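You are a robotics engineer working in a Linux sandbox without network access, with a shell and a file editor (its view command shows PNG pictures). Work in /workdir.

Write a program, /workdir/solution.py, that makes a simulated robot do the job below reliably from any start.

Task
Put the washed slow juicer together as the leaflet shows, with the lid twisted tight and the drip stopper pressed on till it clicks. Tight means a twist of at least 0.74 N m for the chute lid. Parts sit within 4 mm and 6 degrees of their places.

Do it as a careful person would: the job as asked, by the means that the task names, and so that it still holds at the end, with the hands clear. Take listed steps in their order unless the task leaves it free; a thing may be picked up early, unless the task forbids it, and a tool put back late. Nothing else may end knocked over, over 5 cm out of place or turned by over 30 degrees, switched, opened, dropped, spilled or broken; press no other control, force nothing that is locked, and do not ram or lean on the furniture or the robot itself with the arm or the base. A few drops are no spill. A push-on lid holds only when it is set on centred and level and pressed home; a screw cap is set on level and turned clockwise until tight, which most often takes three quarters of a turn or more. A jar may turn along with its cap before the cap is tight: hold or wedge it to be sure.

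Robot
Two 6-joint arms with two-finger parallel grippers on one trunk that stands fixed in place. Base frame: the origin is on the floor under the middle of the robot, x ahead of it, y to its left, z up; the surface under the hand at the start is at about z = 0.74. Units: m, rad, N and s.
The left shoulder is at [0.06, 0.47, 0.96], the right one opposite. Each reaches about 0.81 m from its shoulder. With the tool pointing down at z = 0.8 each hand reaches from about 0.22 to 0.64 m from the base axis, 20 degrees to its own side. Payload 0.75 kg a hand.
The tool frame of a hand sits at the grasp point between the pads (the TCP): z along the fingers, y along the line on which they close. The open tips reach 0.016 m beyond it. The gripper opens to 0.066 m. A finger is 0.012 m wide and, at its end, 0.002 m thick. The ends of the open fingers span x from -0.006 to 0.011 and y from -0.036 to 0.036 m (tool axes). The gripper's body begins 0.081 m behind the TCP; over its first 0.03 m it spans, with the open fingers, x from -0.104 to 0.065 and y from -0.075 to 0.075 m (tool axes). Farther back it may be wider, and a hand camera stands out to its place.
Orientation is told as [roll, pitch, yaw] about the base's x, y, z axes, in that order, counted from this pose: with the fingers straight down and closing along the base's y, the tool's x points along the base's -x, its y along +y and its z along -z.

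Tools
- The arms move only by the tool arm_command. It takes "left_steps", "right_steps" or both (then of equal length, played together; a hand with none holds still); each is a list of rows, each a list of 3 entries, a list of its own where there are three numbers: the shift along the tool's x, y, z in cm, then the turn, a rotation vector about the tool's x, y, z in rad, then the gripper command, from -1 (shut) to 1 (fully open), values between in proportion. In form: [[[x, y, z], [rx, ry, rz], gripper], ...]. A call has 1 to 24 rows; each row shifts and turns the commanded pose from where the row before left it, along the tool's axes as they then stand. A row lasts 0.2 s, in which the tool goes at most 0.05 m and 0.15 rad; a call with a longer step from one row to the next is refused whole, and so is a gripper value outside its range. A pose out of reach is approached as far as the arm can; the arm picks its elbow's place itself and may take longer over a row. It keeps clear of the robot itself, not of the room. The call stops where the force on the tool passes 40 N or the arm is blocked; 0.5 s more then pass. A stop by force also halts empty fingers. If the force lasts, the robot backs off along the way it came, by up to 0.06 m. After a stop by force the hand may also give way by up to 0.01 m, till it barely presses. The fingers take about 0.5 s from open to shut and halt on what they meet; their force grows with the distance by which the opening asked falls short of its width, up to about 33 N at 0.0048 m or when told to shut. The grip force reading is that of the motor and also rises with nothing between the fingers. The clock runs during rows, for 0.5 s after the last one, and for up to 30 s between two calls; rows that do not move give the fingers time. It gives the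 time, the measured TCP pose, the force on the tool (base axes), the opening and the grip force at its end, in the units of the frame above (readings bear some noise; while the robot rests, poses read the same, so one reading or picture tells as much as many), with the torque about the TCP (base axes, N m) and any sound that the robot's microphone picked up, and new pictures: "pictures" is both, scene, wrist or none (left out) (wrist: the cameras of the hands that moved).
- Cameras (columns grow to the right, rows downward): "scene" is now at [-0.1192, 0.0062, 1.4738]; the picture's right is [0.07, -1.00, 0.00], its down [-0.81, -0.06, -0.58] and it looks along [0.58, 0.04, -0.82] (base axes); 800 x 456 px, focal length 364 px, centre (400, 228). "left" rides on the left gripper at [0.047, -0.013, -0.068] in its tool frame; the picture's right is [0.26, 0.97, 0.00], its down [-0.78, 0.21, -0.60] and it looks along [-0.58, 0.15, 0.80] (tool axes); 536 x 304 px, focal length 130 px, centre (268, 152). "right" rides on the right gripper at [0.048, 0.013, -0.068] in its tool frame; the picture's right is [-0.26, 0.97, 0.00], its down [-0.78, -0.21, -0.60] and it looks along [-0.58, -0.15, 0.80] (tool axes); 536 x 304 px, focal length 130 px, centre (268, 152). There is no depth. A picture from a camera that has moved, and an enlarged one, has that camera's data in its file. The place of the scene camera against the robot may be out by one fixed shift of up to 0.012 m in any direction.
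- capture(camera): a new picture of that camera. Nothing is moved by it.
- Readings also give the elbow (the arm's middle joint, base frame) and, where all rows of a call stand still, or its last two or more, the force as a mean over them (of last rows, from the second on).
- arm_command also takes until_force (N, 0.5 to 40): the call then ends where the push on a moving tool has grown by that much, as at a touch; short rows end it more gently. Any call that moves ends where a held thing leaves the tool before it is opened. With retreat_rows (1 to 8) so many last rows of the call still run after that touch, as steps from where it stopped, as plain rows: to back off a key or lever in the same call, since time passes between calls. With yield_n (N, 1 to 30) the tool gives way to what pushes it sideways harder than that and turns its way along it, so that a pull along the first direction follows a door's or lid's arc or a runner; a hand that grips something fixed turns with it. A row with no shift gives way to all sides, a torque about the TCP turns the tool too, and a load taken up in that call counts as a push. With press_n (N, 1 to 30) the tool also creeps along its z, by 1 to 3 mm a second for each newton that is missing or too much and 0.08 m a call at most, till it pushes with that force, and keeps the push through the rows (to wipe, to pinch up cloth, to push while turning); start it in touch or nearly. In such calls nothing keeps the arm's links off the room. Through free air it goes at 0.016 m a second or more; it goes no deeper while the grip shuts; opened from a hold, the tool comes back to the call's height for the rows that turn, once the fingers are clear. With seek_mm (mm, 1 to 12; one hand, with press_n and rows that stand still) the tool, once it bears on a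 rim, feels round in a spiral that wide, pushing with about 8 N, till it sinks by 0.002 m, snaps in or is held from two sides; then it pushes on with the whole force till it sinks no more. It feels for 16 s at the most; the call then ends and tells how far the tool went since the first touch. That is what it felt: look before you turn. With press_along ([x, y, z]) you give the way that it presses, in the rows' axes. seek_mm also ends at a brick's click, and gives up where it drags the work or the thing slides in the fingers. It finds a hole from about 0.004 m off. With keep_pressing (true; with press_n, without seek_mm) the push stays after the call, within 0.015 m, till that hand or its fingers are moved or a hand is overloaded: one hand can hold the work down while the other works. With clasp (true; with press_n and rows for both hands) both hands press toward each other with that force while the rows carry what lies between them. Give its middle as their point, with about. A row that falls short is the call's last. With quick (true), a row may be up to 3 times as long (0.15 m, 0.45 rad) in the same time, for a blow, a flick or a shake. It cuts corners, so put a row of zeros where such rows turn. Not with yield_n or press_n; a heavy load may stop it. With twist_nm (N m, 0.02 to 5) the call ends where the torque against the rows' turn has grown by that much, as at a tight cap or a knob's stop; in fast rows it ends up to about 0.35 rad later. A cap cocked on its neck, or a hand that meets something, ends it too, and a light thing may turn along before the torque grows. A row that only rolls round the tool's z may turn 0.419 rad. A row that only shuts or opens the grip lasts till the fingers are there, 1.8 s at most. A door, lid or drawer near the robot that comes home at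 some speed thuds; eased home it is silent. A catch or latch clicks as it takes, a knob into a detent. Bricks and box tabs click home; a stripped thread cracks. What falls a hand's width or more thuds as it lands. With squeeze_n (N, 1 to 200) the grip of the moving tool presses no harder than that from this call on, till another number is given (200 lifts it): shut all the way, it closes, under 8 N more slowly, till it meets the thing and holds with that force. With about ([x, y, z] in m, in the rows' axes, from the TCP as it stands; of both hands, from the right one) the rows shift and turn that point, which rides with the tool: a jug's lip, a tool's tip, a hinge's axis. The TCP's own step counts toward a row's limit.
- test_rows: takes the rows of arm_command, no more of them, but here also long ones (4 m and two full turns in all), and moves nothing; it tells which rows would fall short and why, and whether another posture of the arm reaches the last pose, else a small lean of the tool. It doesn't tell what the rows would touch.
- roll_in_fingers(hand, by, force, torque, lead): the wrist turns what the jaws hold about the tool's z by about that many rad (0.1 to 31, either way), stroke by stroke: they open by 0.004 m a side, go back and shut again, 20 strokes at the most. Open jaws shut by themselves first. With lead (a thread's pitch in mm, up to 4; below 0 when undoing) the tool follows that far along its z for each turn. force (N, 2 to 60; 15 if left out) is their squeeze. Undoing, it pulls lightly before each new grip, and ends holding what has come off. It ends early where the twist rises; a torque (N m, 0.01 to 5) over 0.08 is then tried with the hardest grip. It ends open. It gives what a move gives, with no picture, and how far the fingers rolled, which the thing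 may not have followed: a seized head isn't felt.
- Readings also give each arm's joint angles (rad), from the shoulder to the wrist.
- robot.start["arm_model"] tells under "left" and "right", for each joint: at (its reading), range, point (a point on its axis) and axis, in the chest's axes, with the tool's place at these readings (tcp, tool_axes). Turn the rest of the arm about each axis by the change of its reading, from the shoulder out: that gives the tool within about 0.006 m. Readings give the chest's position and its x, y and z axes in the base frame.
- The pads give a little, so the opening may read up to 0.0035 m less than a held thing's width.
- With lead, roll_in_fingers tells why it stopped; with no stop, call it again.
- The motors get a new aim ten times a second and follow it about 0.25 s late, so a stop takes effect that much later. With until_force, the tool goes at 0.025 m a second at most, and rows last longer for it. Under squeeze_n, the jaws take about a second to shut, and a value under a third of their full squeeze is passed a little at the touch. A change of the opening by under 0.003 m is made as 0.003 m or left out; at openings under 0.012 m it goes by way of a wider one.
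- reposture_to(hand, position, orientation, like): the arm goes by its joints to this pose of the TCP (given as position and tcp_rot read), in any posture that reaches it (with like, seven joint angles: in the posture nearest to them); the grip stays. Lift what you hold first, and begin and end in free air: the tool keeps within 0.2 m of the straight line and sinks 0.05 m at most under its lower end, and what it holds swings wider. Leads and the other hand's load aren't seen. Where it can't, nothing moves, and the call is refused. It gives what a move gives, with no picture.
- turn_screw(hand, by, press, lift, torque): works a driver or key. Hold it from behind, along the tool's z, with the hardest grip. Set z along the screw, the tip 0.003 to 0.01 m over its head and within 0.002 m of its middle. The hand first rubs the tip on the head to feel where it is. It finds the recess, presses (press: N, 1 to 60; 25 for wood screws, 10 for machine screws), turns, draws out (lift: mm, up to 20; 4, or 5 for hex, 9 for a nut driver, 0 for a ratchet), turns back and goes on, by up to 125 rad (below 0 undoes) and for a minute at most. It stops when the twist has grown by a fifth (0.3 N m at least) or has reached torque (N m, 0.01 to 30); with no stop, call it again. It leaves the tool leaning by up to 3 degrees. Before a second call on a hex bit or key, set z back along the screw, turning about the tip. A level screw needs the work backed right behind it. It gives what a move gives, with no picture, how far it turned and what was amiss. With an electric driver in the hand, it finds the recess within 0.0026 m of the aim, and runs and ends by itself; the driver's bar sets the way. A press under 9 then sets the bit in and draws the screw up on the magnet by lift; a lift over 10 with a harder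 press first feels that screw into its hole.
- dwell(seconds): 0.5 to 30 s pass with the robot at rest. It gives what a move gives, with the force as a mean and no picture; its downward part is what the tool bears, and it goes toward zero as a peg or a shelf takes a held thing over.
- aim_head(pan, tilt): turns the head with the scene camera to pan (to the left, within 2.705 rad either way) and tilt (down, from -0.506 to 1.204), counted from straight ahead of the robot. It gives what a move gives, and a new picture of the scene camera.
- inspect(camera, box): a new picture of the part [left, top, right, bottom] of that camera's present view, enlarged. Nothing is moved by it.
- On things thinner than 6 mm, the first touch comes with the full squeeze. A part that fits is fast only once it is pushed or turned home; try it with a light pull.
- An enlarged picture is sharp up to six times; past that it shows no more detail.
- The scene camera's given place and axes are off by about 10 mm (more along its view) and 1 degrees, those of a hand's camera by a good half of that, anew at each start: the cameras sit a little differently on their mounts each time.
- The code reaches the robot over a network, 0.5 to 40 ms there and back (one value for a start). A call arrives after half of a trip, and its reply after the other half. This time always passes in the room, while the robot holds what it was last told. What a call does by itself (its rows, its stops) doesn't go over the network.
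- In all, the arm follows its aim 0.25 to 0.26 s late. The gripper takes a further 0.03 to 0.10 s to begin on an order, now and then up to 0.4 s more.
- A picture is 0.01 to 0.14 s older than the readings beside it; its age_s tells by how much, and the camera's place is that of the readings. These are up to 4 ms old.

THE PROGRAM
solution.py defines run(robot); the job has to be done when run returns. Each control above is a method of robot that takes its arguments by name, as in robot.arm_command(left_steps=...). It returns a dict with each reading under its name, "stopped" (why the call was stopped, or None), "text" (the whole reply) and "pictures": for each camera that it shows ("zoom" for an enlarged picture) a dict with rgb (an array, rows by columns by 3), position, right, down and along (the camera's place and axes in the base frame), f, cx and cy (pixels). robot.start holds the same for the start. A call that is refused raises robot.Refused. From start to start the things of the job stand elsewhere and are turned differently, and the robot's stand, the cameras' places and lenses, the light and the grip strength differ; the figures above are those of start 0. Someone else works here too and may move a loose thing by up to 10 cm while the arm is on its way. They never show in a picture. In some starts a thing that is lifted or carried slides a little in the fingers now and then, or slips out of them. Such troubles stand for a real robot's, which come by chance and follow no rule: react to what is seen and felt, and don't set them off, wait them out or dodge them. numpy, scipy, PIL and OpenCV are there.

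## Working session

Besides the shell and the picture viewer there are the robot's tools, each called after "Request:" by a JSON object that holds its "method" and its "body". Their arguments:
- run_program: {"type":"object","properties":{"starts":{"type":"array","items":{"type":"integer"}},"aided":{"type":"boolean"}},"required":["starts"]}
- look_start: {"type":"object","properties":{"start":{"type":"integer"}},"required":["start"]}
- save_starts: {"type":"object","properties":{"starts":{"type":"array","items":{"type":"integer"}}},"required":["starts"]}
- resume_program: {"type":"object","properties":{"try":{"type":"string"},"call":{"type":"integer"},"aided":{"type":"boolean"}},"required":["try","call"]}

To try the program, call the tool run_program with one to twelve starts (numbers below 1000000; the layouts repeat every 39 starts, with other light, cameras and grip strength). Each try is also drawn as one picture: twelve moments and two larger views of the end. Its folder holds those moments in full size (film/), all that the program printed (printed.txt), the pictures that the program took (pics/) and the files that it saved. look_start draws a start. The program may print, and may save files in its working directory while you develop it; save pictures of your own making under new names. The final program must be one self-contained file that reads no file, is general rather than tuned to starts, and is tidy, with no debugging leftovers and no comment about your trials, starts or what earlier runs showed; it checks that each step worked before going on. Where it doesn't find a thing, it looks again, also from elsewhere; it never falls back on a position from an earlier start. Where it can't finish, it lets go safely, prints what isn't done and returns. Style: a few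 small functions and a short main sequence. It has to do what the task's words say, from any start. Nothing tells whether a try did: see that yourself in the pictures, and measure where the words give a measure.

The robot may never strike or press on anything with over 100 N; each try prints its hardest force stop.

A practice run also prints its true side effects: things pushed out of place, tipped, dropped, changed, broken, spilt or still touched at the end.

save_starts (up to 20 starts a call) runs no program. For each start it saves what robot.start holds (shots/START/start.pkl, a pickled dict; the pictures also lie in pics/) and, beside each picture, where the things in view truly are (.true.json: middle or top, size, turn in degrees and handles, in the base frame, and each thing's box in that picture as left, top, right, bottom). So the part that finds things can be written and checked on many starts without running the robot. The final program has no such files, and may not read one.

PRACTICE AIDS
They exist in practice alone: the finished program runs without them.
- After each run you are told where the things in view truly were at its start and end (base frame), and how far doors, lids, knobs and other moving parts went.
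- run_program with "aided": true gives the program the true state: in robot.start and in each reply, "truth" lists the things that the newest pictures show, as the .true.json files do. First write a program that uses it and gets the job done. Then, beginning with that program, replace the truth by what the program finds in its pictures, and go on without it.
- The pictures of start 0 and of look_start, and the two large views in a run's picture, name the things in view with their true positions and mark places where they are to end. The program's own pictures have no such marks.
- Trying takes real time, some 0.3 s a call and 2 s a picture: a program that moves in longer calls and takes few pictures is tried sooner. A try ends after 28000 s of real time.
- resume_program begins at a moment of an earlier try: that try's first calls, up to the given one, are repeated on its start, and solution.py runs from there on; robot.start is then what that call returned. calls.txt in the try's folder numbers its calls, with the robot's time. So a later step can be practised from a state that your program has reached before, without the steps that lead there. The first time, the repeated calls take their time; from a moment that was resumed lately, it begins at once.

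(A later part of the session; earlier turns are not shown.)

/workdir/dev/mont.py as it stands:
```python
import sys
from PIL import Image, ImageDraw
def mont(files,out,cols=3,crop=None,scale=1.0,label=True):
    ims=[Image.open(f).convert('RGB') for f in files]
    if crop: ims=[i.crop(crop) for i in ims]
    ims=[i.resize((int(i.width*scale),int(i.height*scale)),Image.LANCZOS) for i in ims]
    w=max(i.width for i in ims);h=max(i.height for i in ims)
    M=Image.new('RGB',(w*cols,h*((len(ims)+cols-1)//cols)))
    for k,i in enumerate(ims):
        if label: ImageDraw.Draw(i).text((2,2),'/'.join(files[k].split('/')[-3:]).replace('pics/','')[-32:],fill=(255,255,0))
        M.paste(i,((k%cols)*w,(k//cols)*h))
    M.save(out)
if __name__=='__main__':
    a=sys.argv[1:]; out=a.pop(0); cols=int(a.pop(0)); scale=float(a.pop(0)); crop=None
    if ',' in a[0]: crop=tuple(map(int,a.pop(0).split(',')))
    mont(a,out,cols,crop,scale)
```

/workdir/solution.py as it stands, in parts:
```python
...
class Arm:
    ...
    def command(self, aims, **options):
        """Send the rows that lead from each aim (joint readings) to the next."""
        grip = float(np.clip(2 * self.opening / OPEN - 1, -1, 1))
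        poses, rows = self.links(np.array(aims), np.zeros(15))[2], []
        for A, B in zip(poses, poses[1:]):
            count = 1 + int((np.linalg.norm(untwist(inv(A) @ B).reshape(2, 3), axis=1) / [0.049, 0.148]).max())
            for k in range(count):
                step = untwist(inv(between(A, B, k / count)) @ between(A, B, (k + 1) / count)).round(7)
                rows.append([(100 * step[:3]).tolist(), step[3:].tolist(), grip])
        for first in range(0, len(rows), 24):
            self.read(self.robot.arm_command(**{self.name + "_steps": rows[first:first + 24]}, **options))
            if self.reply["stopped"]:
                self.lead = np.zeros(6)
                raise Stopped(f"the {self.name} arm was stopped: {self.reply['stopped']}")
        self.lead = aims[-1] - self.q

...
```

Request:
{"method": "run_program", "body": {"starts": [0,1,4,9,13], "aided": true}}

```text
start 0: the program ran to its end; ended at 608 s after 418 calls; force stops 0; side effects: none; picture: runs/009_start0/film.png
truly, at the start (base frame, m): juicer motor base middle [0.466, 0.007, 0.831], turned -78.0 degrees; juice beaker middle [0.324, -0.361, 0.782], turned -112.0 degrees; pulp pot middle [0.418, -0.272, 0.782], turned -81.0 degrees; froth sieve middle [0.295, -0.214, 0.753], turned 96.0 degrees; juicer drum middle [0.489, 0.238, 0.78], turned -90.0 degrees; shaft seal middle [0.268, 0.168, 0.745], turned -39.0 degrees; wiper cage middle [0.455, 0.417, 0.773], turned -9.0 degrees; strainer basket middle [0.315, 0.44, 0.774], turned -11.0 degrees; juicer auger middle [0.591, -0.358, 0.778], turned 65.0 degrees; fruit hopper middle [0.454, -0.445, 0.763], turned -109.0 degrees; fruit pusher middle [0.286, 0.017, 0.786], turned 72.0 degrees; drip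 stopper middle [0.232, 0.099, 0.749], turned -14.0 degrees; chute lid middle [0.579, -0.225, 0.777], turned -93.0 degrees
truly, at the end (base frame, m): juicer motor base middle [0.454, 0.023, 0.831], turned -92.0 degrees; juice beaker middle [0.324, -0.361, 0.782], turned -112.0 degrees; pulp pot middle [0.418, -0.272, 0.782], turned -81.0 degrees; froth sieve middle [0.295, -0.214, 0.753], turned 96.0 degrees; juicer drum middle [0.468, 0.022, 0.9], turned -94.0 degrees; shaft seal middle [0.479, 0.022, 0.871], turned -16.0 degrees; wiper cage middle [0.477, 0.023, 0.899], turned -127.0 degrees; strainer basket middle [0.476, 0.022, 0.9], turned 171.0 degrees; fruit hopper middle [0.479, 0.023, 1.014], turned -155.0 degrees; fruit pusher middle [0.48, 0.023, 1.002], turned 125.0 degrees; drip stopper middle [0.225, -0.084, 0.751], turned -34.0 degrees; chute lid middle [0.478, 0.023, 0.965], turned 165.0 degrees; leaflet middle [0.733, 0.27, 0.873], turned -92.0 degrees
stopper the stopper is not seen in the fingers

start 1: the program ran to its end; ended at 552 s after 383 calls; force stops 0; side effects: none; picture: runs/009_start1/film.png
truly, at the start (base frame, m): juicer motor base middle [0.482, -0.029, 0.831], turned -91.0 degrees; juice beaker middle [0.273, -0.187, 0.782], turned -79.0 degrees; pulp pot middle [0.242, -0.422, 0.782], turned -19.0 degrees; froth sieve middle [0.38, -0.241, 0.753], turned -28.0 degrees; juicer drum middle [0.495, 0.232, 0.78], turned -87.0 degrees; shaft seal middle [0.292, 0.245, 0.745], turned -19.0 degrees; wiper cage middle [0.495, 0.437, 0.773], turned 143.0 degrees; strainer basket middle [0.312, 0.344, 0.774], turned 179.0 degrees; juicer auger middle [0.547, -0.489, 0.778], turned -145.0 degrees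; fruit hopper middle [0.384, -0.526, 0.763], turned -167.0 degrees; fruit pusher middle [0.269, -0.339, 0.786], turned 10.0 degrees; drip stopper middle [0.275, 0.143, 0.749], turned -127.0 degrees; chute lid middle [0.662, -0.238, 0.777], turned -78.0 degrees
truly, at the end (base frame, m): juicer motor base middle [0.486, -0.034, 0.831], turned -95.0 degrees; juice beaker middle [0.273, -0.187, 0.782], turned -79.0 degrees; pulp pot middle [0.242, -0.422, 0.782], turned -19.0 degrees; froth sieve middle [0.38, -0.241, 0.753], turned -28.0 degrees; juicer drum middle [0.501, -0.035, 0.9], turned -96.0 degrees; shaft seal middle [0.511, -0.036, 0.871], turned -126.0 degrees; wiper cage middle [0.512, -0.035, 0.899], turned 168.0 degrees; strainer basket middle [0.512, -0.035, 0.9], turned -110.0 degrees; fruit hopper middle [0.512, -0.034, 1.014], turned -18.0 degrees; fruit pusher middle [0.513, -0.034, 1.002], turned 100.0 degrees; drip stopper middle [0.278, 0.141, 0.749], turned -126.0 degrees; chute lid middle [0.511, -0.035, 0.965], turned -150.0 degrees
stopper the stopper is not seen in the fingers

start 4: the program ran to its end; ended at 591 s after 435 calls; force stops 0; side effects: none; picture: runs/009_start4/film.png
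truly, at the start (base frame, m): juicer motor base middle [0.554, 0.061, 0.831], turned -88.0 degrees; juice beaker middle [0.429, -0.133, 0.782], turned -97.0 degrees; pulp pot middle [0.346, -0.368, 0.782], turned 139.0 degrees; froth sieve middle [0.378, 0.156, 0.753], turned 85.0 degrees; juicer drum middle [0.616, 0.315, 0.78], turned -88.0 degrees; shaft seal middle [0.375, 0.235, 0.745], turned 119.0 degrees; wiper cage middle [0.55, 0.51, 0.773], turned -87.0 degrees; strainer basket middle [0.393, 0.343, 0.774], turned 80.0 degrees; juicer auger middle [0.736, -0.261, 0.778], turned -142.0 degrees; fruit hopper middle [0.522, -0.357, 0.763], turned -68.0 degrees; fruit pusher middle [0.409, -0.219, 0.786], turned -36.0 degrees; drip stopper middle [0.419, 0.439, 0.749], turned -126.0 degrees; chute lid middle [0.582, -0.161, 0.777], turned -98.0 degrees
truly, at the end (base frame, m): juicer motor base middle [0.554, 0.061, 0.831], turned -89.0 degrees; juice beaker middle [0.429, -0.133, 0.782], turned -97.0 degrees; pulp pot middle [0.346, -0.368, 0.782], turned 139.0 degrees; froth sieve middle [0.378, 0.156, 0.753], turned 85.0 degrees; juicer drum middle [0.569, 0.06, 0.9], turned -88.0 degrees; shaft seal middle [0.375, 0.235, 0.745], turned 119.0 degrees; wiper cage middle [0.577, 0.061, 0.899], turned 180.0 degrees; strainer basket middle [0.576, 0.062, 0.9], turned 138.0 degrees; fruit hopper middle [0.578, 0.061, 1.014], turned -104.0 degrees; fruit pusher middle [0.536, -0.085, 0.765], turned 18.0 degrees; drip stopper middle [0.502, 0.118, 0.896], turned -105.0 degrees; chute lid middle [0.578, 0.062, 0.966], turned 149.0 degrees
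seal the seal is not seen in the fingers
pusher the right arm was stopped: stopped in row 15 (right hand): the held thing left the tool; the commanded pose is now the measured one

start 9: the program ran to its end; ended at 583 s after 413 calls; force stops 0; side effects: none; picture: runs/009_start9/film.png
truly, at the start (base frame, m): juicer motor base middle [0.507, 0.006, 0.831], turned -95.0 degrees; juice beaker middle [0.411, -0.159, 0.782], turned -92.0 degrees; pulp pot middle [0.353, -0.33, 0.782], turned -73.0 degrees; froth sieve middle [0.309, -0.132, 0.753], turned -130.0 degrees; juicer drum middle [0.455, 0.236, 0.78], turned -82.0 degrees; shaft seal middle [0.308, 0.125, 0.745], turned -105.0 degrees; wiper cage middle [0.578, 0.507, 0.773], turned 56.0 degrees; strainer basket middle [0.378, 0.483, 0.774], turned -7.0 degrees; juicer auger middle [0.635, -0.416, 0.778], turned -80.0 degrees; fruit hopper middle [0.503, -0.504, 0.763], turned -51.0 degrees; fruit pusher middle [0.376, -0.232, 0.786], turned -1.0 degrees; drip stopper middle [0.275, 0.323, 0.749], turned 0.0 degrees; chute lid middle [0.576, -0.252, 0.777], turned 157.0 degrees
truly, at the end (base frame, m): juicer motor base middle [0.507, 0.006, 0.831], turned -95.0 degrees; juice beaker middle [0.411, -0.159, 0.782], turned -92.0 degrees; pulp pot middle [0.353, -0.33, 0.782], turned -73.0 degrees; froth sieve middle [0.309, -0.132, 0.753], turned -130.0 degrees; juicer drum middle [0.522, 0.003, 0.9], turned -95.0 degrees; shaft seal middle [0.5, -0.013, 0.871], turned 9.0 degrees; wiper cage middle [0.532, 0.003, 0.905], turned -41.0 degrees; strainer basket middle [0.534, 0.002, 0.907], turned -43.0 degrees; juicer auger middle [0.534, 0.006, 0.915], turned -150.0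 degrees; fruit hopper middle [0.535, 0.006, 1.018], turned -94.0 degrees; fruit pusher middle [0.534, 0.005, 1.006], turned -102.0 degrees; drip stopper middle [0.278, 0.321, 0.749], turned 0.0 degrees; chute lid middle [0.533, 0.005, 0.969], turned 161.0 degrees
stopper the stopper is not seen in the fingers

start 13: the program ran to its end; ended at 504 s after 354 calls; force stops 0; side effects: none; picture: runs/009_start13/film.png
truly, at the start (base frame, m): juicer motor base middle [0.418, -0.002, 0.831], turned -94.0 degrees; juice beaker middle [0.341, -0.248, 0.782], turned 0.0 degrees; pulp pot middle [0.252, -0.421, 0.782], turned -171.0 degrees; froth sieve middle [0.253, -0.199, 0.753], turned -82.0 degrees; juicer drum middle [0.508, 0.248, 0.78], turned -73.0 degrees; shaft seal middle [0.228, 0.321, 0.745], turned -65.0 degrees; wiper cage middle [0.533, 0.434, 0.773], turned -107.0 degrees; strainer basket middle [0.377, 0.495, 0.774], turned 121.0 degrees; juicer auger middle [0.592, -0.431, 0.778], turned 107.0 degrees; fruit hopper middle [0.433, -0.421, 0.763], turned -43.0 degrees; fruit pusher middle [0.238, -0.294, 0.786], turned -24.0 degrees; drip stopper middle [0.358, 0.313, 0.749], turned -160.0 degrees; chute lid middle [0.482, -0.237, 0.777], turned 108.0 degrees
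truly, at the end (base frame, m): juicer motor base middle [0.403, 0.016, 0.831], turned -116.0 degrees; juice beaker middle [0.341, -0.248, 0.782], turned 0.0 degrees; pulp pot middle [0.252, -0.421, 0.782], turned -171.0 degrees; froth sieve middle [0.253, -0.199, 0.753], turned -82.0 degrees; juicer drum middle [0.416, 0.009, 0.9], turned -117.0 degrees; shaft seal middle [0.228, 0.321, 0.745], turned -65.0 degrees; strainer basket middle [0.424, 0.007, 0.9], turned -35.0 degrees; juicer auger middle [0.424, 0.004, 0.91], turned 149.0 degrees; fruit hopper middle [0.424, 0.006, 1.014], turned -63.0 degrees; fruit pusher middle [0.424, 0.006, 1.002], turned 56.0 degrees; drip stopper middle [0.238, 0.06, 0.751], turned -82.0 degrees; chute lid middle [0.425, 0.006, 0.965], turned 57.0 degrees
seal the seal is not seen in the fingers
stopper the stopper is not seen in the fingers
```

```bash
cd /workdir; ls -l --time-style=full-iso runs/009_start*/{solution.py,state_end.pkl} | awk '{print substr($7,1,8)}' | tr '\n' ' '; grep 'STATE end' runs/009_start*/log.txt | cut -c1-250; for s in 0 1 4 9 13; do echo "== $s"; grep -E 'PLAN|DONE|TROUBLE|!' runs/009_start$s/log.txt | grep -v aim_head | sed 's/ flip / f/; s/ pinch / p/; s/ cost / c/; s/ drop / d/;s/arm_command//' | cut -c1-110 | cut -d' ' -f3- | tr '\n' ';'; echo; done
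```

```text
11:58:12 12:36:16 11:58:11 12:32:39 11:58:12 12:28:16 11:58:09 12:33:46 11:59:23 12:32:53 runs/009_start0/log.txt:418 608s STATE end {'arm_command': '247:1635s', 'aim_head': '1:6s', 'inspectscene': '91:253s', 'inspectleft': '57:107s', 'inspectright': '22:40s'} cpu 197 mem 195820
runs/009_start1/log.txt:383 552s STATE end {'arm_command': '224:1500s', 'aim_head': '1:6s', 'inspectscene': '85:222s', 'inspectleft': '33:69s', 'inspectright': '40:71s'} cpu 164 mem 188128
runs/009_start13/log.txt:354 504s STATE end {'arm_command': '209:1270s', 'aim_head': '1:6s', 'inspectscene': '78:192s', 'inspectleft': '39:76s', 'inspectright': '27:45s'} cpu 170 mem 189888
runs/009_start4/log.txt:435 591s STATE end {'arm_command': '248:1516s', 'aim_head': '1:5s', 'inspectscene': '99:251s', 'inspectleft': '60:107s', 'inspectright': '27:43s'} cpu 180 mem 179192
runs/009_start9/log.txt:413 583s STATE end {'arm_command': '238:1423s', 'aim_head': '1:5s', 'inspectscene': '93:222s', 'inspectleft': '44:77s', 'inspectright': '37:71s'} cpu 180 mem 186828
== 0
PLAN drum left lean 22 f0 p1 c1.5 d0 3.5s;DONE drum [0.4 1.4 0.1];PLAN seal left lean 22 f0 p0 c14.9 d39 14.6s;DONE seal [ 1.7 -2.3  0.2];PLAN stopper left lean 10 f0 p0 c4.1 d0 2.7s;TROUBLE the stopper is not seen in the fingers;   !  heard: thud;DONE stopper [ 1.6 30.7  0.8];PLAN cage left lean 28 f0 p1 c10.5 d23 6.1s;DONE cage [1.1 0.2 0. ];PLAN basket left lean 22 f1 p1 c9.9 d19 5.8s;DONE basket [0.3 0.5 0.1];PLAN auger right lean 35 f0 p0 c1.6 d0 0.1s;DONE auger [0.9 1.5 0.2];PLAN lid right lean 35 f0 p0 c1.5 d0 0.1s;DONE lid [0.5 1.2 0.1];   !  stopped in row 12 (left hand): the held thing left the tool; the commanded pose is now the meas;PLAN hopper right lean 45 f0 p1 c3.9 d0 0.1s;DONE hopper [0.4 2.2 0. ];PLAN pusher left lean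 35 f0 p0 c2.0 d0 0.1s;DONE pusher [0.3 0.1 0.2];
== 1
PLAN drum left lean 34 f0 p1 c3.1 d0 3.2s;DONE drum [1.1 1.5 0.3];PLAN seal left lean 30 f0 p0 c18.9 d46 5.3s;DONE seal [ 0.6 -3.7  0.3];PLAN stopper left lean 10 f0 p0 c3.3 d0 2.0s;TROUBLE the stopper is not seen in the fingers;DONE stopper [ 191.7 -102.5    0.4];PLAN cage left lean 40 f0 p1 c11.7 d24 3.5s;DONE cage [ 0.9 -0.1  0.1];PLAN basket left lean 34 f0 p1 c10.6 d20 2.8s;DONE basket [0.5 0.3 0.1];PLAN auger right lean 30 f0 p0 c1.3 d0 0.1s;DONE auger [1.  1.5 0.1];PLAN lid right lean 30 f0 p0 c1.0 d0 0.1s;DONE lid [0.4 1.  0.1];PLAN hopper right lean 35 f0 p1 c3.5 d0 0.1s;DONE hopper [0.4 2.  0. ];PLAN pusher right lean 40 f0 p0 c2.4 d0 0.1s;DONE pusher [ 1.2 -0.5  0.3];
== 4
PLAN drum left lean 34 f0 p1 c2.5 d0 3.3s;DONE drum [0.8 1.5 0.3];PLAN seal left lean 26 f0 p0 c18.2 d42 5.7s;TROUBLE the seal is not seen in the fingers;DONE seal [264.4 -82.6   1.1];PLAN stopper left lean 10 f0 p0 c3.5 d0 1.9s;DONE stopper [0.9 4.6 0.7];PLAN cage left lean 34 f0 p1 c11.1 d24 3.6s;DONE cage [0.6 1.4 0.1];PLAN basket left lean 34 f0 p1 c10.3 d20 3.7s;DONE basket [1.5 1.5 0.2];PLAN auger right lean 60 f0 p0 c5.6 d1 0.3s;DONE auger [ 0.6 -1.3  0.2];PLAN lid right lean 60 f0 p0 c4.3 d0 0.2s;DONE lid [0.9 1.  0. ];PLAN hopper right lean 65 f0 p1 c6.2 d0 0.2s;DONE hopper [0.8 0.3 0.1];PLAN pusher right lean 70 f0 p0 c8.9 d11 0.2s;   !  heard: thud | stopped in row 15 (right hand): the held thing left the tool; the commanded pose ;TROUBLE the right arm was stopped: stopped in row 15 (right hand): the held thing left the tool; the ;DONE pusher [225.2 -41.5  50.9];
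== 9
PLAN drum left lean 34 f0 p1 c3.3 d0 3.4s;DONE drum [1.1 1.6 0.2];PLAN seal right lean 30 f0 p0 c17.8 d46 9.3s;DONE seal [ 1.5 -0.6  0.7];PLAN stopper left lean 10 f0 p0 c3.8 d0 1.9s;TROUBLE the stopper is not seen in the fingers;DONE stopper [ 313.1 -101.2    0.9];PLAN cage left lean 34 f0 p1 c11.2 d24 3.0s;DONE cage [2.7 6.5 4.5];PLAN basket left lean 34 f0 p1 c10.4 d20 3.5s;DONE basket [0.9 8.9 4.6];PLAN auger right lean 40 f0 p0 c2.2 d0 0.1s;DONE auger [0.4 3.8 4.2];PLAN lid right lean 40 f0 p0 c2.0 d0 0.1s;DONE lid [0.6 2.6 2.7];PLAN hopper right lean 50 f0 p1 c4.2 d0 0.2s;DONE hopper [1.  1.6 3.1];PLAN pusher right lean 50 f0 p0 c4.4 d0 1.2s;DONE pusher [2.4 0.5 2.9];
== 13
PLAN drum left lean 11 f0 p1 c0.9 d0 3.1s;DONE drum [0.5 1.3 0.7];PLAN seal left lean 14 f0 p0 c13.8 d32 13.2s;TROUBLE the seal is not seen in the fingers;DONE seal [385.  -82.3   1. ];PLAN stopper left lean 10 f0 p0 c3.6 d0 2.6s;TROUBLE the stopper is not seen in the fingers;   !  heard: thud;DONE stopper [ 2.1 27.7  1. ];PLAN cage left lean 22 f0 p1 c9.6 d22 9.7s;DONE cage [0.3 0.2 0.1];PLAN basket left lean 17 f0 p1 c8.5 d20 8.6s;DONE basket [1.3 0.6 0.1];PLAN auger right lean 25 f0 p0 c0.9 d0 0.1s;DONE auger [ 0.3 -2.4  0.2];PLAN lid right lean 30 f0 p0 c1.5 d0 0.1s;DONE lid [1.  1.3 0.1];   !  stopped in row 12 (left hand): the held thing left the tool; the commanded pose is now the meas;PLAN hopper right lean 30 f0 p1 c2.7 d0 0.1s;DONE hopper [ 2.3 13.8  0. ];PLAN pusher right lean 35 f0 p0 c2.2 d0 0.1s;DONE pusher [ 3.9 35.4  2.8];
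```

```bash
cd /workdir; awk '/STATE seal/,/STATE cage/' runs/009_start13/log.txt | cut -c1-170; awk '/STATE stopper/,/STATE cage/' runs/009_start4/log.txt | cut -c1-170 | tail -32
```

```text
66 72s STATE seal {'arm_command': '29:143s', 'aim_head': '1:6s', 'inspectscene': '24:63s', 'inspectleft': '10:22s', 'inspectright': '2:5s'} cpu 32 mem 189888
66 72s PLAN seal left lean 14 flip 0 pinch 0 cost 13.8 drop 32 13.2s
70 94s   fit seal:0.85 stop:1.00 f:0.93 f:0.85 | hand [-1.6 -0.7  0.1  0.5 -0.4 -0.1] seal [-0.   0.  -0.1  0.  -0.   0. ] 0.4s
70 94s       seal 228.4 321.6 z-0.1 t0.0 y-65 | true 228 321 z0..10 t0 y-65
71 97s   glide l x1 miss [-0.6 -0.1  0.1] 0.2deg F [1.8 1.4 7.2] Mz 0.08 w49.8
73 104s   glide l x1 miss [-1.1  1.3 -1.2] 0.7deg F [-0.2 -0.3 -5. ] Mz -0.04 w20.1
75 104s   fit seal:0.13 stop:0.15 f:0.87 f:0.00 | hand [ 0.1 -1.5 -0.3  0.2  0.1  0.1] seal [-0.4  0.2  0.5 -0.9 -0.2  0. ] 0.4s
75 104s       seal 229.3 322.2 z41.9 t1.0 y-65 | true 228 321 z0..10 t0 y-65
77 104s   fit seal:0.14 stop:0.10 f:0.00 f:0.45 | hand [ 2.8  3.8 -1.6 -0.6  0.6  0.1] seal [-1.4 -3.4  1.   0.3 -3.7 -0. ] 0.4s
77 104s       seal 230.1 317.6 z43.0 t5.2 y-65 | true 228 321 z0..10 t0 y-65
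77 104s TROUBLE the seal is not seen in the fingers
80 109s   glide l x1 miss [ 0.6 -0.4  0.5] 0.3deg F [ 0.8 -0.3 -5.9] Mz -0.06 w38.1
80 109s DONE seal [385.  -82.3   1. ]
80 109s STATE stopper {'arm_command': '37:200s', 'aim_head': '1:6s', 'inspectscene': '27:69s', 'inspectleft': '13:27s', 'inspectright': '2:5s'} cpu 48 mem 189888
80 109s PLAN stopper left lean 10 flip 0 pinch 0 cost 3.6 drop 0 2.6s
84 120s   fit stop:0.96 f:1.00 f:1.00 | hand [ 0.4  0.3 -0.9  0.   0.   0. ] stopper [-0.1 -0.  -0.1 -0.  -0.   0. ] 0.3s
84 120s       stopper 358.3 313.5 z-0.1 t0.0 y-160 | true 358 313 z0..18 t0 y-160
85 123s   glide l x1 miss [-0.  -1.   0.6] 0.4deg F [-0.3 -1.3  2.7] Mz -0.01 w42.0
87 125s   glide l x1 miss [-0.3 -0.2 -0.1] 0.5deg F [ 0.3 -0.3 -5.7] Mz 0.01 w16.2
89 125s   fit stop:0.56 bask:0.15 f:1.00 f:0.75 | hand [ 0.  -0.1  0.3  0.1  0.   0.1] stopper [-1.3 -3.3  2.2  2.5  1.2  0. ] 0.4s
89 125s       stopper 358.5 317.5 z41.9 t3.1 y-160 | true 359 316 z43..61 t2 y-147
92 130s   fit base:0.82 drum:0.47 stop:0.50 f:0.15 f:0.45 | hand [ 0.1 -0.3 -1.2  0.2 -0.1  0.1] stopper [ 0.   0.  -0.  -0.1  0.1  0. ] 0.9s
92 130s       stopper 373.0 63.1 z172.6 t0.4 y97 | true 371 61 z173..192 t2 y110
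94 130s   fit base:0.83 drum:0.48 stop:0.53 f:0.15 f:0.50 | hand [ 0.3 -0.2 -0.7  0.2 -0.1  0.1] stopper [ 0.1  0.1 -0.8  3.5 -3.9 -0. ] 0.8s
94 130s       stopper 373.5 62.8 z171.3 t5.7 y97 | true 371 61 z172..191 t2 y110
94 130s TROUBLE the stopper is not seen in the fingers
96 135s    ! arm_command heard: thud
97 136s   glide l x1 miss [ 0.7 -0.2  3.9] 0.7deg F [ 0.6 -0.3 -4.8] Mz 0.12 w30.0
97 136s DONE stopper [ 2.1 27.7  1. ]
97 136s STATE cage {'arm_command': '46:252s', 'aim_head': '1:6s', 'inspectscene': '31:78s', 'inspectleft': '17:36s', 'inspectright': '2:5s'} cpu 57 mem 189888
109 134s   trim l x4 miss [-1.1 -0.3 -4.5] 0.3deg F [-8.7  7.   5.5] Mz 0.0 w20.6
111 134s   fit base:0.71 drum:0.20 stop:0.75 f:0.45 f:0.89 | hand [ 0.3 -0.7 -0.3 -0.1  0.1 -0.2] stopper [ 0.1  0.2 -0.2  0.9 -0.7  0. ] 0.8s
111 134s       stopper 502.0 119.3 z147.6 t1.4 y-88 | true 502 119 z147..166 t2 y-95
112 137s   glide l x1 miss [-0.1  0.  -2.9] 0.0deg F [-8.4  6.   7.7] Mz 0.03 w20.6
114 137s   fit base:0.71 drum:0.20 stop:0.73 f:0.45 f:0.83 | hand [ 0.1 -0.2 -0.2 -0.1 -0.  -0. ] stopper [ 0.   0.  -0.   0.5  0.   0. ] 0.8s
114 137s       stopper 501.8 119.3 z147.6 t1.8 y-88 | true 502 119 z147..166 t2 y-95
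115 139s   glide l x1 miss [ 0.  -0.1 -5.9] 0.1deg F [-4.7  3.8 10.4] Mz 0.06 w20.6
117 139s   fit base:0.72 drum:0.18 stop:0.82 f:0.45 f:0.83 | hand [ 0.  -0.2 -0.1 -0.   0.   0. ] stopper [ 0.1  0.1 -0.1  0.8 -0.3 -0. ] 0.9s
117 139s       stopper 501.7 119.3 z147.5 t2.7 y-88 | true 502 119 z147..166 t2 y-95
118 142s   glide l x1 miss [-0.1 -0.2 -8.3] 0.1deg F [-1.7  2.7 16.4] Mz 0.04 w20.6
120 142s   fit base:0.72 drum:0.19 stop:0.77 f:0.45 f:0.89 | hand [ 0.1 -0.3 -0.3 -0.1 -0.  -0.1] stopper [ 0.1  0.  -0.1 -0.3 -0.1 -0. ] 0.8s
120 142s       stopper 501.8 119.4 z147.0 t2.5 y-88 | true 502 119 z147..166 t2 y-95
121 145s   glide l x1 miss [  0.1  -0.5 -11.1] 0.3deg F [-3.3  3.2 18. ] Mz 0.05 w20.6
123 145s   fit base:0.71 drum:0.13 stop:0.81 f:0.40 f:0.83 | hand [ 0.  -0.2 -0.2  0.  -0.  -0. ] stopper [-0.  -0.   0.   0.3 -0.8  0. ] 0.9s
123 145s       stopper 501.7 119.9 z146.7 t3.4 y-88 | true 502 120 z146..165 t3 y-96
124 149s   glide l x1 miss [  0.   -0.7 -14.2] 0.4deg F [-7.2  6.2 21.3] Mz -0.1 w20.6
126 149s   fit base:0.72 drum:0.15 stop:0.80 f:0.40 f:0.83 | hand [ 0.1  0.1  0.1 -0.   0.   0.1] stopper [-0.   0.   0.   0.3  0.4 -0. ] 0.4s
126 149s       stopper 502.0 120.1 z146.5 t3.6 y-88 | true 503 120 z146..165 t3 y-96
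127 152s   glide l x1 miss [ -0.   -1.  -16.9] 0.9deg F [-5.2  5.1 19.6] Mz 0.08 w20.6
129 152s   fit base:0.69 drum:0.16 stop:0.80 f:0.35 f:0.83 | hand [-0.1  0.2  0.1  0.1  0.   0.1] stopper [ 0.  -0.  -0.1 -0.6  0.1 -0. ] 0.7s
129 152s       stopper 502.3 120.4 z146.2 t3.4 y-88 | true 503 120 z145..165 t3 y-96
130 155s   glide l x1 miss [ -0.3  -1.2 -19.6] 0.9deg F [-12.3  10.1  22.7] Mz 0.01 w20.6
132 155s   fit base:0.71 drum:0.20 stop:0.80 f:0.35 f:0.83 | hand [-0.1  0.   0.  -0.  -0.  -0. ] stopper [-0.1 -0.1  0.1 -0.3  0.4  0. ] 0.7s
132 155s       stopper 502.4 120.5 z146.0 t3.1 y-88 | true 503 120 z145..165 t3 y-96
133 158s   glide l x1 miss [ -0.4  -1.3 -22.4] 1.3deg F [-13.3  11.6  22.5] Mz 0.03 w20.6
135 158s   fit base:0.71 drum:0.19 stop:0.79 f:0.30 f:0.77 | hand [ 0.  -0.  -0.   0.   0.1  0. ] stopper [ 0.   0.1 -0.   0.4 -0.5  0. ] 0.6s
135 158s       stopper 502.4 120.6 z145.8 t4.0 y-88 | true 503 120 z145..165 t3 y-96
138 164s   glide l x1 miss [0.3 1.5 2.2] 0.4deg F [ 1.1 -1.2 -4.4] Mz -0.09 w30.4
140 164s   fit base:0.64 drum:0.31 stop:0.95 f:0.65 f:0.95 | hand [-0.3  0.1  0.8  0.1 -0.  -0.2] stopper [ 1.3 -0.1  1.3 -2.6  1.6  0. ] 0.8s
140 164s       stopper 502.3 119.2 z147.7 t0.7 y-88 | true 503 119 z147..165 t0 y-96
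140 164s DONE stopper [0.9 4.6 0.7]
140 164s STATE cage {'arm_command': '65:345s', 'aim_head': '1:5s', 'inspectscene': '43:115s', 'inspectleft': '29:56s', 'inspectright': '2:5s'} cpu 66 mem 179192
```

```bash
cd /workdir; python3 dev/mont.py view/a.png 2 0.62 runs/009_start13/fit{070,075,084,089,092}.jpg runs/009_start4/fit{111,135,140}.jpg; grep -A9 -E '^7[23] arm' runs/009_start13/raw.txt | grep -E 'arm_|left_grip|left_pos'; for s in 0 1 4 9; do awk '/STATE seal/,/STATE stopper/' runs/009_start$s/log.txt | grep -E 'glide|seal [0-9]' | cut -c1-110 | sed -n 2,5p; done
```

```text
72 arm_command {'left_steps': 2, 'squeeze_n': 6} 
left_position: [0.2279, 0.3205, 0.7559]
left_grip_width: 0.036
left_grip_force: 4.4
73 arm_command {'left_steps': 4} 
left_position: [0.2285, 0.3177, 0.7971]
left_grip_width: 0.0201
left_grip_force: 0.1
69 97s   glide l x1 miss [-1.6  1.2 -1.2] 0.3deg F [-3.9  5.2  6.5] Mz 0.0 w50.2
72 102s   glide l x1 miss [-2.   1.3 -0.7] 0.2deg F [-0.7  1.3 -5.5] Mz 0.0 w25.1
74 102s       seal 270.2 166.8 z41.3 t3.4 y-39 | true 272 167 z42..52 t0 y-43
77 108s       seal 471.8 32.1 z223.9 t1.1 y18 | true 473 33 z222..234 t4 y14
69 93s   glide l x1 miss [ 0.5  1.5 -1.3] 0.5deg F [ 0.3 -2.7  7.9] Mz 0.09 w49.8
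75 103s   glide l x1 miss [-0.8  1.5  0.5] 0.3deg F [-0.1  0.2 -6.5] Mz -0.01 w26.8
77 103s       seal 293.1 246.5 z37.5 t1.4 y-19 | true 293 244 z40..50 t0 y-18
80 109s       seal 488.4 -11.1 z208.0 t0.7 y-126 | true 487 -10 z208..219 t2 y-125
68 86s   glide l x1 miss [-1.4  0.5 -2.1] 0.3deg F [ 0.6 -1.8  5.1] Mz 0.02 w49.7
74 96s   glide l x1 miss [-1.4  0.7 -1. ] 0.9deg F [ 2.3 -3.1 -3.8] Mz 0.06 w17.8
76 96s       seal 376.4 238.0 z44.2 t3.0 y119 | true 375 235 z0..10 t0 y119
78 96s       seal 375.4 240.1 z50.5 t2.4 y119 | true 375 235 z0..10 t0 y119
70 100s   glide r x1 miss [-3.9  2.3  0.8] 0.6deg F [-3.7 -9.8  2.8] Mz 0.05 w50.0
72 100s       seal 308.4 125.0 z0.0 t0.0 y-105 | true 308 125 z0..10 t0 y-105
73 102s   glide r x1 miss [-1.5 -0.4 -1.5] 0.1deg F [ -7.5 -15.7   9.2] Mz -0.09 w49.9
79 110s   glide r x1 miss [-0.8  0.5  5.3] 0.3deg F [ 2.9  6.1 -5. ] Mz 0.03 w25.5
```

View /workdir/view/a.png

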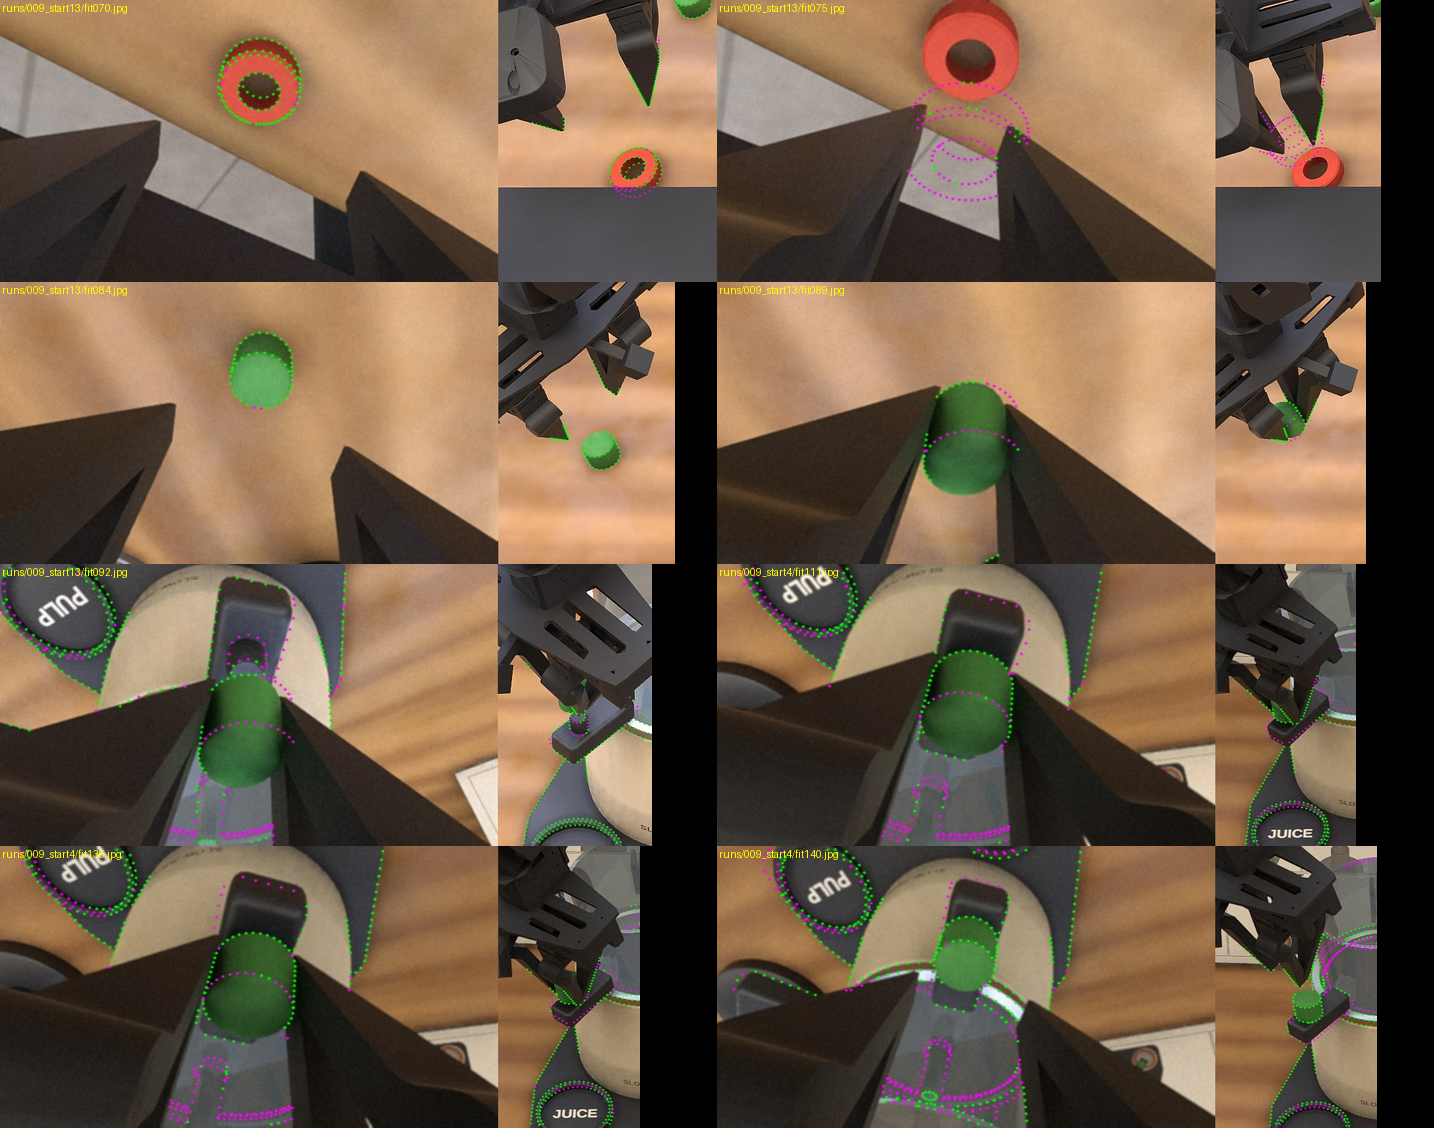

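```bash
cd /workdir; for s in 0 1 4; do echo == $s; awk '/STATE twist/,/STATE hopper/' runs/009_start$s/log.txt | grep -E 'glide|lid [0-9]|!' | sed -E 's/.*(glide .).*miss (.*)deg F(.*) Mz (.*) w(.*)/Mz\4 F\3 w\5/; s/.*lid ([0-9.]+) .*\| true (.*)/\n  TRUE \2\n/; s/ +/ /g' | tr '\n' ';' | sed 's/; TRUE/\n TRUE/g' | cut -c1-230; echo; done; grep -h -B3 -A3 "lid" runs/009_start0/calls.txt | head; ls runs/009_start0/ | grep -v fit
```

```text
== 0

 TRUE 489 11 z190..265 t0 y-90;;Mz0.17 F [-10.4 14.5 -3.1] w65.7;Mz0.23 F [ 7.4 -10.4 1.3] w49.5;Mz0.49 F [-11.6 7.6 -0.7] w49.5;Mz0.81 F [-15.3 6.9 0.4] w47.9;
 TRUE 489 15 z187..266 t1 y179;;Mz-0.16 F [-9.8 14.4 -3.4] w65.7;
 TRUE 490 13 z188..263 t0 y179;;Mz0.74 F [ 11.8 -13.9 0.6] w45.2;Mz0.59 F [-2.6 -1.5 0.9] w43.6;Mz0.84 F [-15.2 4.6 -1.8] w43.2;
 TRUE 484 18 z185..272 t4 y177;;Mz-0.15 F [-8.8 15.4 -3.6] w66.0;
 TRUE 489 13 z188..263 t0 y178;;Mz0.78 F [ 13.3 -15.4 2.5] w44.9;Mz0.62 F [-4.8 -0.2 -0.5] w42.9;Mz0.66 F [-17.9 6.8 -2. ] w41.9;
 TRUE 483 20 z186..272 t4 y174;;Mz-0.12 F [-9.5 15. -2.3] w66.0;
 TRUE 487 15 z188..263 t0 y176;;Mz0.69 F [ 8.3 -10. -0.3] w44.6;Mz0.8 F [-5.9 1.5 -3.2] w43.2;Mz0.38 F [ 2.2 -8.1 4.1] w40.3;
 TRUE 481 24 z186..270 t3 y169;;Mz-0.14 F [-9.9 16.9 -3.4] w66.0;
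 TRUE 482 19 z188..263 t0 y170;;Mz0.54 F [ 12. -15. 0.5] w44.6;Mz0.88 F [-5.3 -0.8 -0.7] w42.6;Mz0.29 F [-12. 1.2 -1.2] w38.9;
 TRUE 478 25 z185..272 t4 y168;;Mz-0.15 F [-9.1 15.6 -3.3] w66.0;
 TRUE 481 20 z188..263 t0 y169;;Mz0.52 F [ 9.6 -11.7 0.8] w43.6;Mz0.89 F [-6.9 2.2 -1. ] w41.9;Mz1.07 F [-21.1 6.6 -1.3] w38.0;
 TRUE 477 28 z186..272 t4 y165;;Mz-0.18 F [-8.2 17.3 -2.7] w66.0;
 TRUE 479 22 z188..263 t0 y167;;Mz0.63 F [ 12.3 -12.2 2.7] w42.9;Mz0.5 F [-3.3 -0.2 0.1] w40.3;348 521s ! arm_command stopped in row 12 (left hand): the held thing left the tool; the commanded pose is now the measured one;Mz0.03 F
 TRUE 478 23 z188..263 t0 y165;;Mz0.04 F [10.1 -7.9 0.8] w65.3;

== 1

 TRUE 507 -30 z190..265 t0 y-55;;Mz0.15 F [-14.5 -9. -3.3] w65.5;Mz0.22 F [8.5 5.5 1.2] w49.3;Mz0.66 F [-3.6 -8.5 -0.1] w49.3;Mz0.91 F [ -3.8 -13. 0.1] w48.0;
 TRUE 504 -28 z187..267 t1 y-147;;Mz-0.12 F [-15. -9.3 -3.3] w65.9;
 TRUE 506 -28 z188..263 t0 y-147;;Mz0.51 F [14.2 12.8 2.1] w45.6;Mz0.82 F [-1.8 -6.3 2.1] w42.6;Mz0.63 F [ -3.2 -12.2 1.7] w39.9;
 TRUE 488 -29 z179..288 t11 y-148;;Mz-0.1 F [-15.6 -8.9 -3. ] w65.8;
 TRUE 509 -31 z188..263 t0 y-148;;Mz0.52 F [14.1 12. 1.8] w44.9;Mz0.7 F [-0.3 -6.4 2.4] w42.5;Mz0.76 F [ -4. -13.4 0.9] w40.4;
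 TRUE 490 -30 z179..287 t11 y-149;;Mz-0.08 F [-16.7 -8.6 -2.6] w66.0;
 TRUE 509 -34 z188..263 t0 y-149;;Mz0.68 F [14.4 11.1 3.7] w43.9;Mz0.41 F [-1.3 -5.3 2.9] w41.7;Mz0.67 F [ -0.6 -13.6 2.4] w38.1;
 TRUE 489 -32 z179..289 t12 y-149;;Mz-0.1 F [-14.8 -9.4 -3.3] w66.0;
 TRUE 511 -35 z188..263 t0 y-148;;Mz0.74 F [15.5 12.2 3.4] w45.2;Mz0.59 F [ 2.4 -1.5 4.8] w43.0;Mz0.88 F [ -1. -12.2 2.8] w41.4;
 TRUE 494 -32 z181..283 t9 y-150;;Mz-0.1 F [-14.3 -8.9 -2.9] w66.0;
 TRUE 510 -34 z188..263 t0 y-149;;Mz0.84 F [16.4 12.7 2. ] w44.0;Mz0.55 F [-1.1 -6.2 1.2] w42.0;Mz0.88 F [ -2. -14. 2.] w39.6;
 TRUE 489 -32 z178..289 t12 y-150;;Mz-0.08 F [-15.7 -8.6 -3.1] w65.6;
 TRUE 511 -35 z188..263 t0 y-150;;Mz-0.07 F [ 6.5 4.7 -1.5] w65.6;

== 4

 TRUE 578 61 z190..265 t0 y-124;;Mz0.1 F [-11.8 12.3 -1.7] w65.5;Mz0.24 F [ 9.1 -9.2 0.9] w48.6;Mz0.19 F [-9.9 4. -0.1] w48.6;Mz0.95 F [-16.6 5.7 -0.3] w48.6;
 TRUE 580 65 z187..266 t1 y149;;Mz-0.14 F [-10. 12.9 -0.7] w65.8;
 TRUE 579 63 z188..263 t0 y149;;Mz0.64 F [ 12.7 -11.7 1. ] w45.8;Mz0.77 F [-7.4 1.7 0. ] w45.5;Mz0.78 F [-13.9 2.3 -0.6] w43.7;
 TRUE 573 69 z185..273 t5 y148;;Mz-0.13 F [-10.1 12.6 -2.7] w65.8;
 TRUE 579 62 z188..263 t0 y150;;Mz0.58 F [ 9.6 -9.8 0. ] w45.8;Mz0.62 F [-6.8 1.7 -0.2] w45.5;Mz0.69 F [-14.3 3.1 -1.5] w43.7;
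 TRUE 573 69 z186..273 t5 y147;;Mz-0.09 F [-10.9 13.6 -2.1] w65.8;
 TRUE 579 62 z188..263 t0 y149;;Mz0.52 F [ 12.7 -13. 1.7] w45.8;Mz0.65 F [-6.9 1.7 -0.1] w45.5;Mz0.76 F [-12.9 0.5 -1.9] w44.1;
 TRUE 572 69 z185..273 t5 y147;;Mz-0.09 F [-9.2 13. -1.2] w66.1;
 TRUE 579 62 z188..263 t0 y149;;Mz0.64 F [ 11.9 -13. -0.6] w45.5;Mz0.7 F [-7.7 1.5 -1.2] w45.1;Mz0.8 F [-11.3 -0.8 -0.7] w43.7;
 TRUE 572 69 z185..274 t5 y147;;Mz-0.1 F [-10.5 12.1 -1.4] w65.5;
 TRUE 579 62 z188..263 t0 y150;;Mz0.59 F [ 11.8 -12.9 0.3] w45.5;Mz0.52 F [-7.5 1.1 -0.2] w45.1;Mz0.78 F [-14.4 0.7 -0.4] w43.4;
 TRUE 573 69 z185..273 t5 y147;;Mz-0.14 F [-10.6 12.9 -1.6] w66.1;
 TRUE 579 62 z188..263 t0 y150;;Mz0.58 F [10.9 -9.7 2.7] w45.5;Mz0.5 F [-4.9 0. -0.1] w45.1;Mz0.71 F [-14.2 2.7 -1.7] w43.7;
 TRUE 572 69 z186..273 t5 y147;;Mz-0.14 F [-10.9 12.3 -2.2] w65.8;
 TRUE 579 62 z188..263 t0 y149;;Mz0.54 F [ 12.5 -11.6 1.6] w45.5;Mz0.49 F [-5.9 0.4 0.6] w44.8;Mz0.66 F [-13.9 1.7 -0.1] w43.4;
 TRUE 572 69 z186..273 t5 y147;;Mz-0.13 F [-10. 13.2 -2. ] w66.1;
 TRUE 579 62 z188..263 t0 y149;;Mz-0.17 F [ 10.8 -13.5 2.7] w66.1;

calls.txt
film
film.png
log.txt
pics
printed.txt
raw.txt
solution.py
state_auger.pkl
state_basket.pkl
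state_cage.pkl
state_drum.pkl
state_end.pkl
state_hopper.pkl
state_lid.pkl
state_pusher.pkl
state_seal.pkl
state_stopper.pkl
state_twist.pkl
```

```bash
cd /workdir; for s in 4 1; do awk '/STATE twist/,/STATE hopper/' runs/009_start$s/log.txt | grep -E ' fit ' | head -4 | cut -c1-170; done; f4=$(awk '/STATE twist/,/STATE hopper/' runs/009_start4/log.txt | grep ' fit ' | head -4 | tail -3| awk '{printf "runs/009_start4/fit%03d.jpg ",$1}');  f1=$(awk '/STATE twist/,/STATE hopper/' runs/009_start1/log.txt | grep ' fit ' | head -4 | tail -3| awk '{printf "runs/009_start1/fit%03d.jpg ",$1}'); python3 dev/mont.py view/a.png 2 0.62 $f4 $f1; grep -E 'STATE (twist|stopper|seal)' runs/009_start*/log.txt | cut -c1-60
```

```text
275 337s   fit base:0.81 drum:0.56 stop:0.35 cage:0.24 bask:0.17 lid:0.89 | hand [-1.2 -0.5 -0.5  0.1 -0.1 -0. ] lid [ 0.  -0.1  0.   0.  -0.   0. ] 1.1s
286 355s   fit lid:0.90 base:0.76 drum:0.23 stop:0.00 cage:0.16 bask:0.17 f:0.40 f:0.90 | hand [ 0.1 -0.5  0.1 -0.   0.4  0.1] lid [-2.8 -0.7  0.2 -0.2 -1.4 -0. ] 1.2s
291 362s   fit lid:0.93 base:0.76 drum:0.32 stop:0.11 cage:0.21 bask:0.20 | hand [ 0.4 -0.1  0.6 -0.  -0.1  0.2] lid [ 1.3  0.3 -2.   0.   1.4 -0. ] 1.6s
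301 379s   fit lid:0.92 base:0.77 drum:0.15 stop:0.09 cage:0.27 bask:0.22 f:0.62 f:0.80 | hand [ 0.9  1.9  1.  -0.4  0.2 -0.1] lid [-2.1 -4.2  3.   4.9 -0.9 -0. ] 1.3s
239 307s   fit base:0.72 drum:0.55 cage:0.32 bask:0.82 lid:0.92 f:1.00 f:1.00 | hand [-0.4  0.5  0.4  0.  -0.2  0.1] lid [-0.1 -0.1  0.1  0.   0.   0. ] 1.6s
246 322s   fit lid:0.94 base:0.79 drum:0.30 cage:0.19 bask:0.27 | hand [ 0.3  0.1  1.6 -0.   0.1 -0.1] lid [-2.2  0.1 -1.3  1.3 -0.9  0. ] 1.1s
251 331s   fit base:0.76 lid:0.93 drum:0.24 cage:0.20 bask:0.26 f:0.96 f:1.00 | hand [-1.3  1.  -0.2 -0.2  0.1 -0.1] lid [ 0.4  0.4 -0.4 -1.3  0.8  0. ] 1.4s
258 347s   fit lid:0.43 base:0.15 drum:0.23 cage:0.34 bask:0.22 | hand [ 7.2  1.6  6.1  0.   0.6 -0.3] lid [-0.  -1.4  0.1  0.2 -1.  -0. ] 1.4s
runs/009_start0/log.txt:65 74s STATE seal {'arm_command': '3
runs/009_start0/log.txt:104 134s STATE stopper {'arm_command
runs/009_start0/log.txt:252 336s STATE twist {'arm_command':
runs/009_start1/log.txt:64 75s STATE seal {'arm_command': '2
runs/009_start1/log.txt:96 125s STATE stopper {'arm_command'
runs/009_start1/log.txt:236 301s STATE twist {'arm_command':
runs/009_start13/log.txt:66 72s STATE seal {'arm_command': '
runs/009_start13/log.txt:80 109s STATE stopper {'arm_command
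runs/009_start13/log.txt:226 306s STATE twist {'arm_command'
runs/009_start4/log.txt:64 70s STATE seal {'arm_command': '2
runs/009_start4/log.txt:81 101s STATE stopper {'arm_command'
runs/009_start4/log.txt:271 325s STATE twist {'arm_command':
runs/009_start9/log.txt:64 75s STATE seal {'arm_command': '2
runs/009_start9/log.txt:107 135s STATE stopper {'arm_command
runs/009_start9/log.txt:239 305s STATE twist {'arm_command':
```

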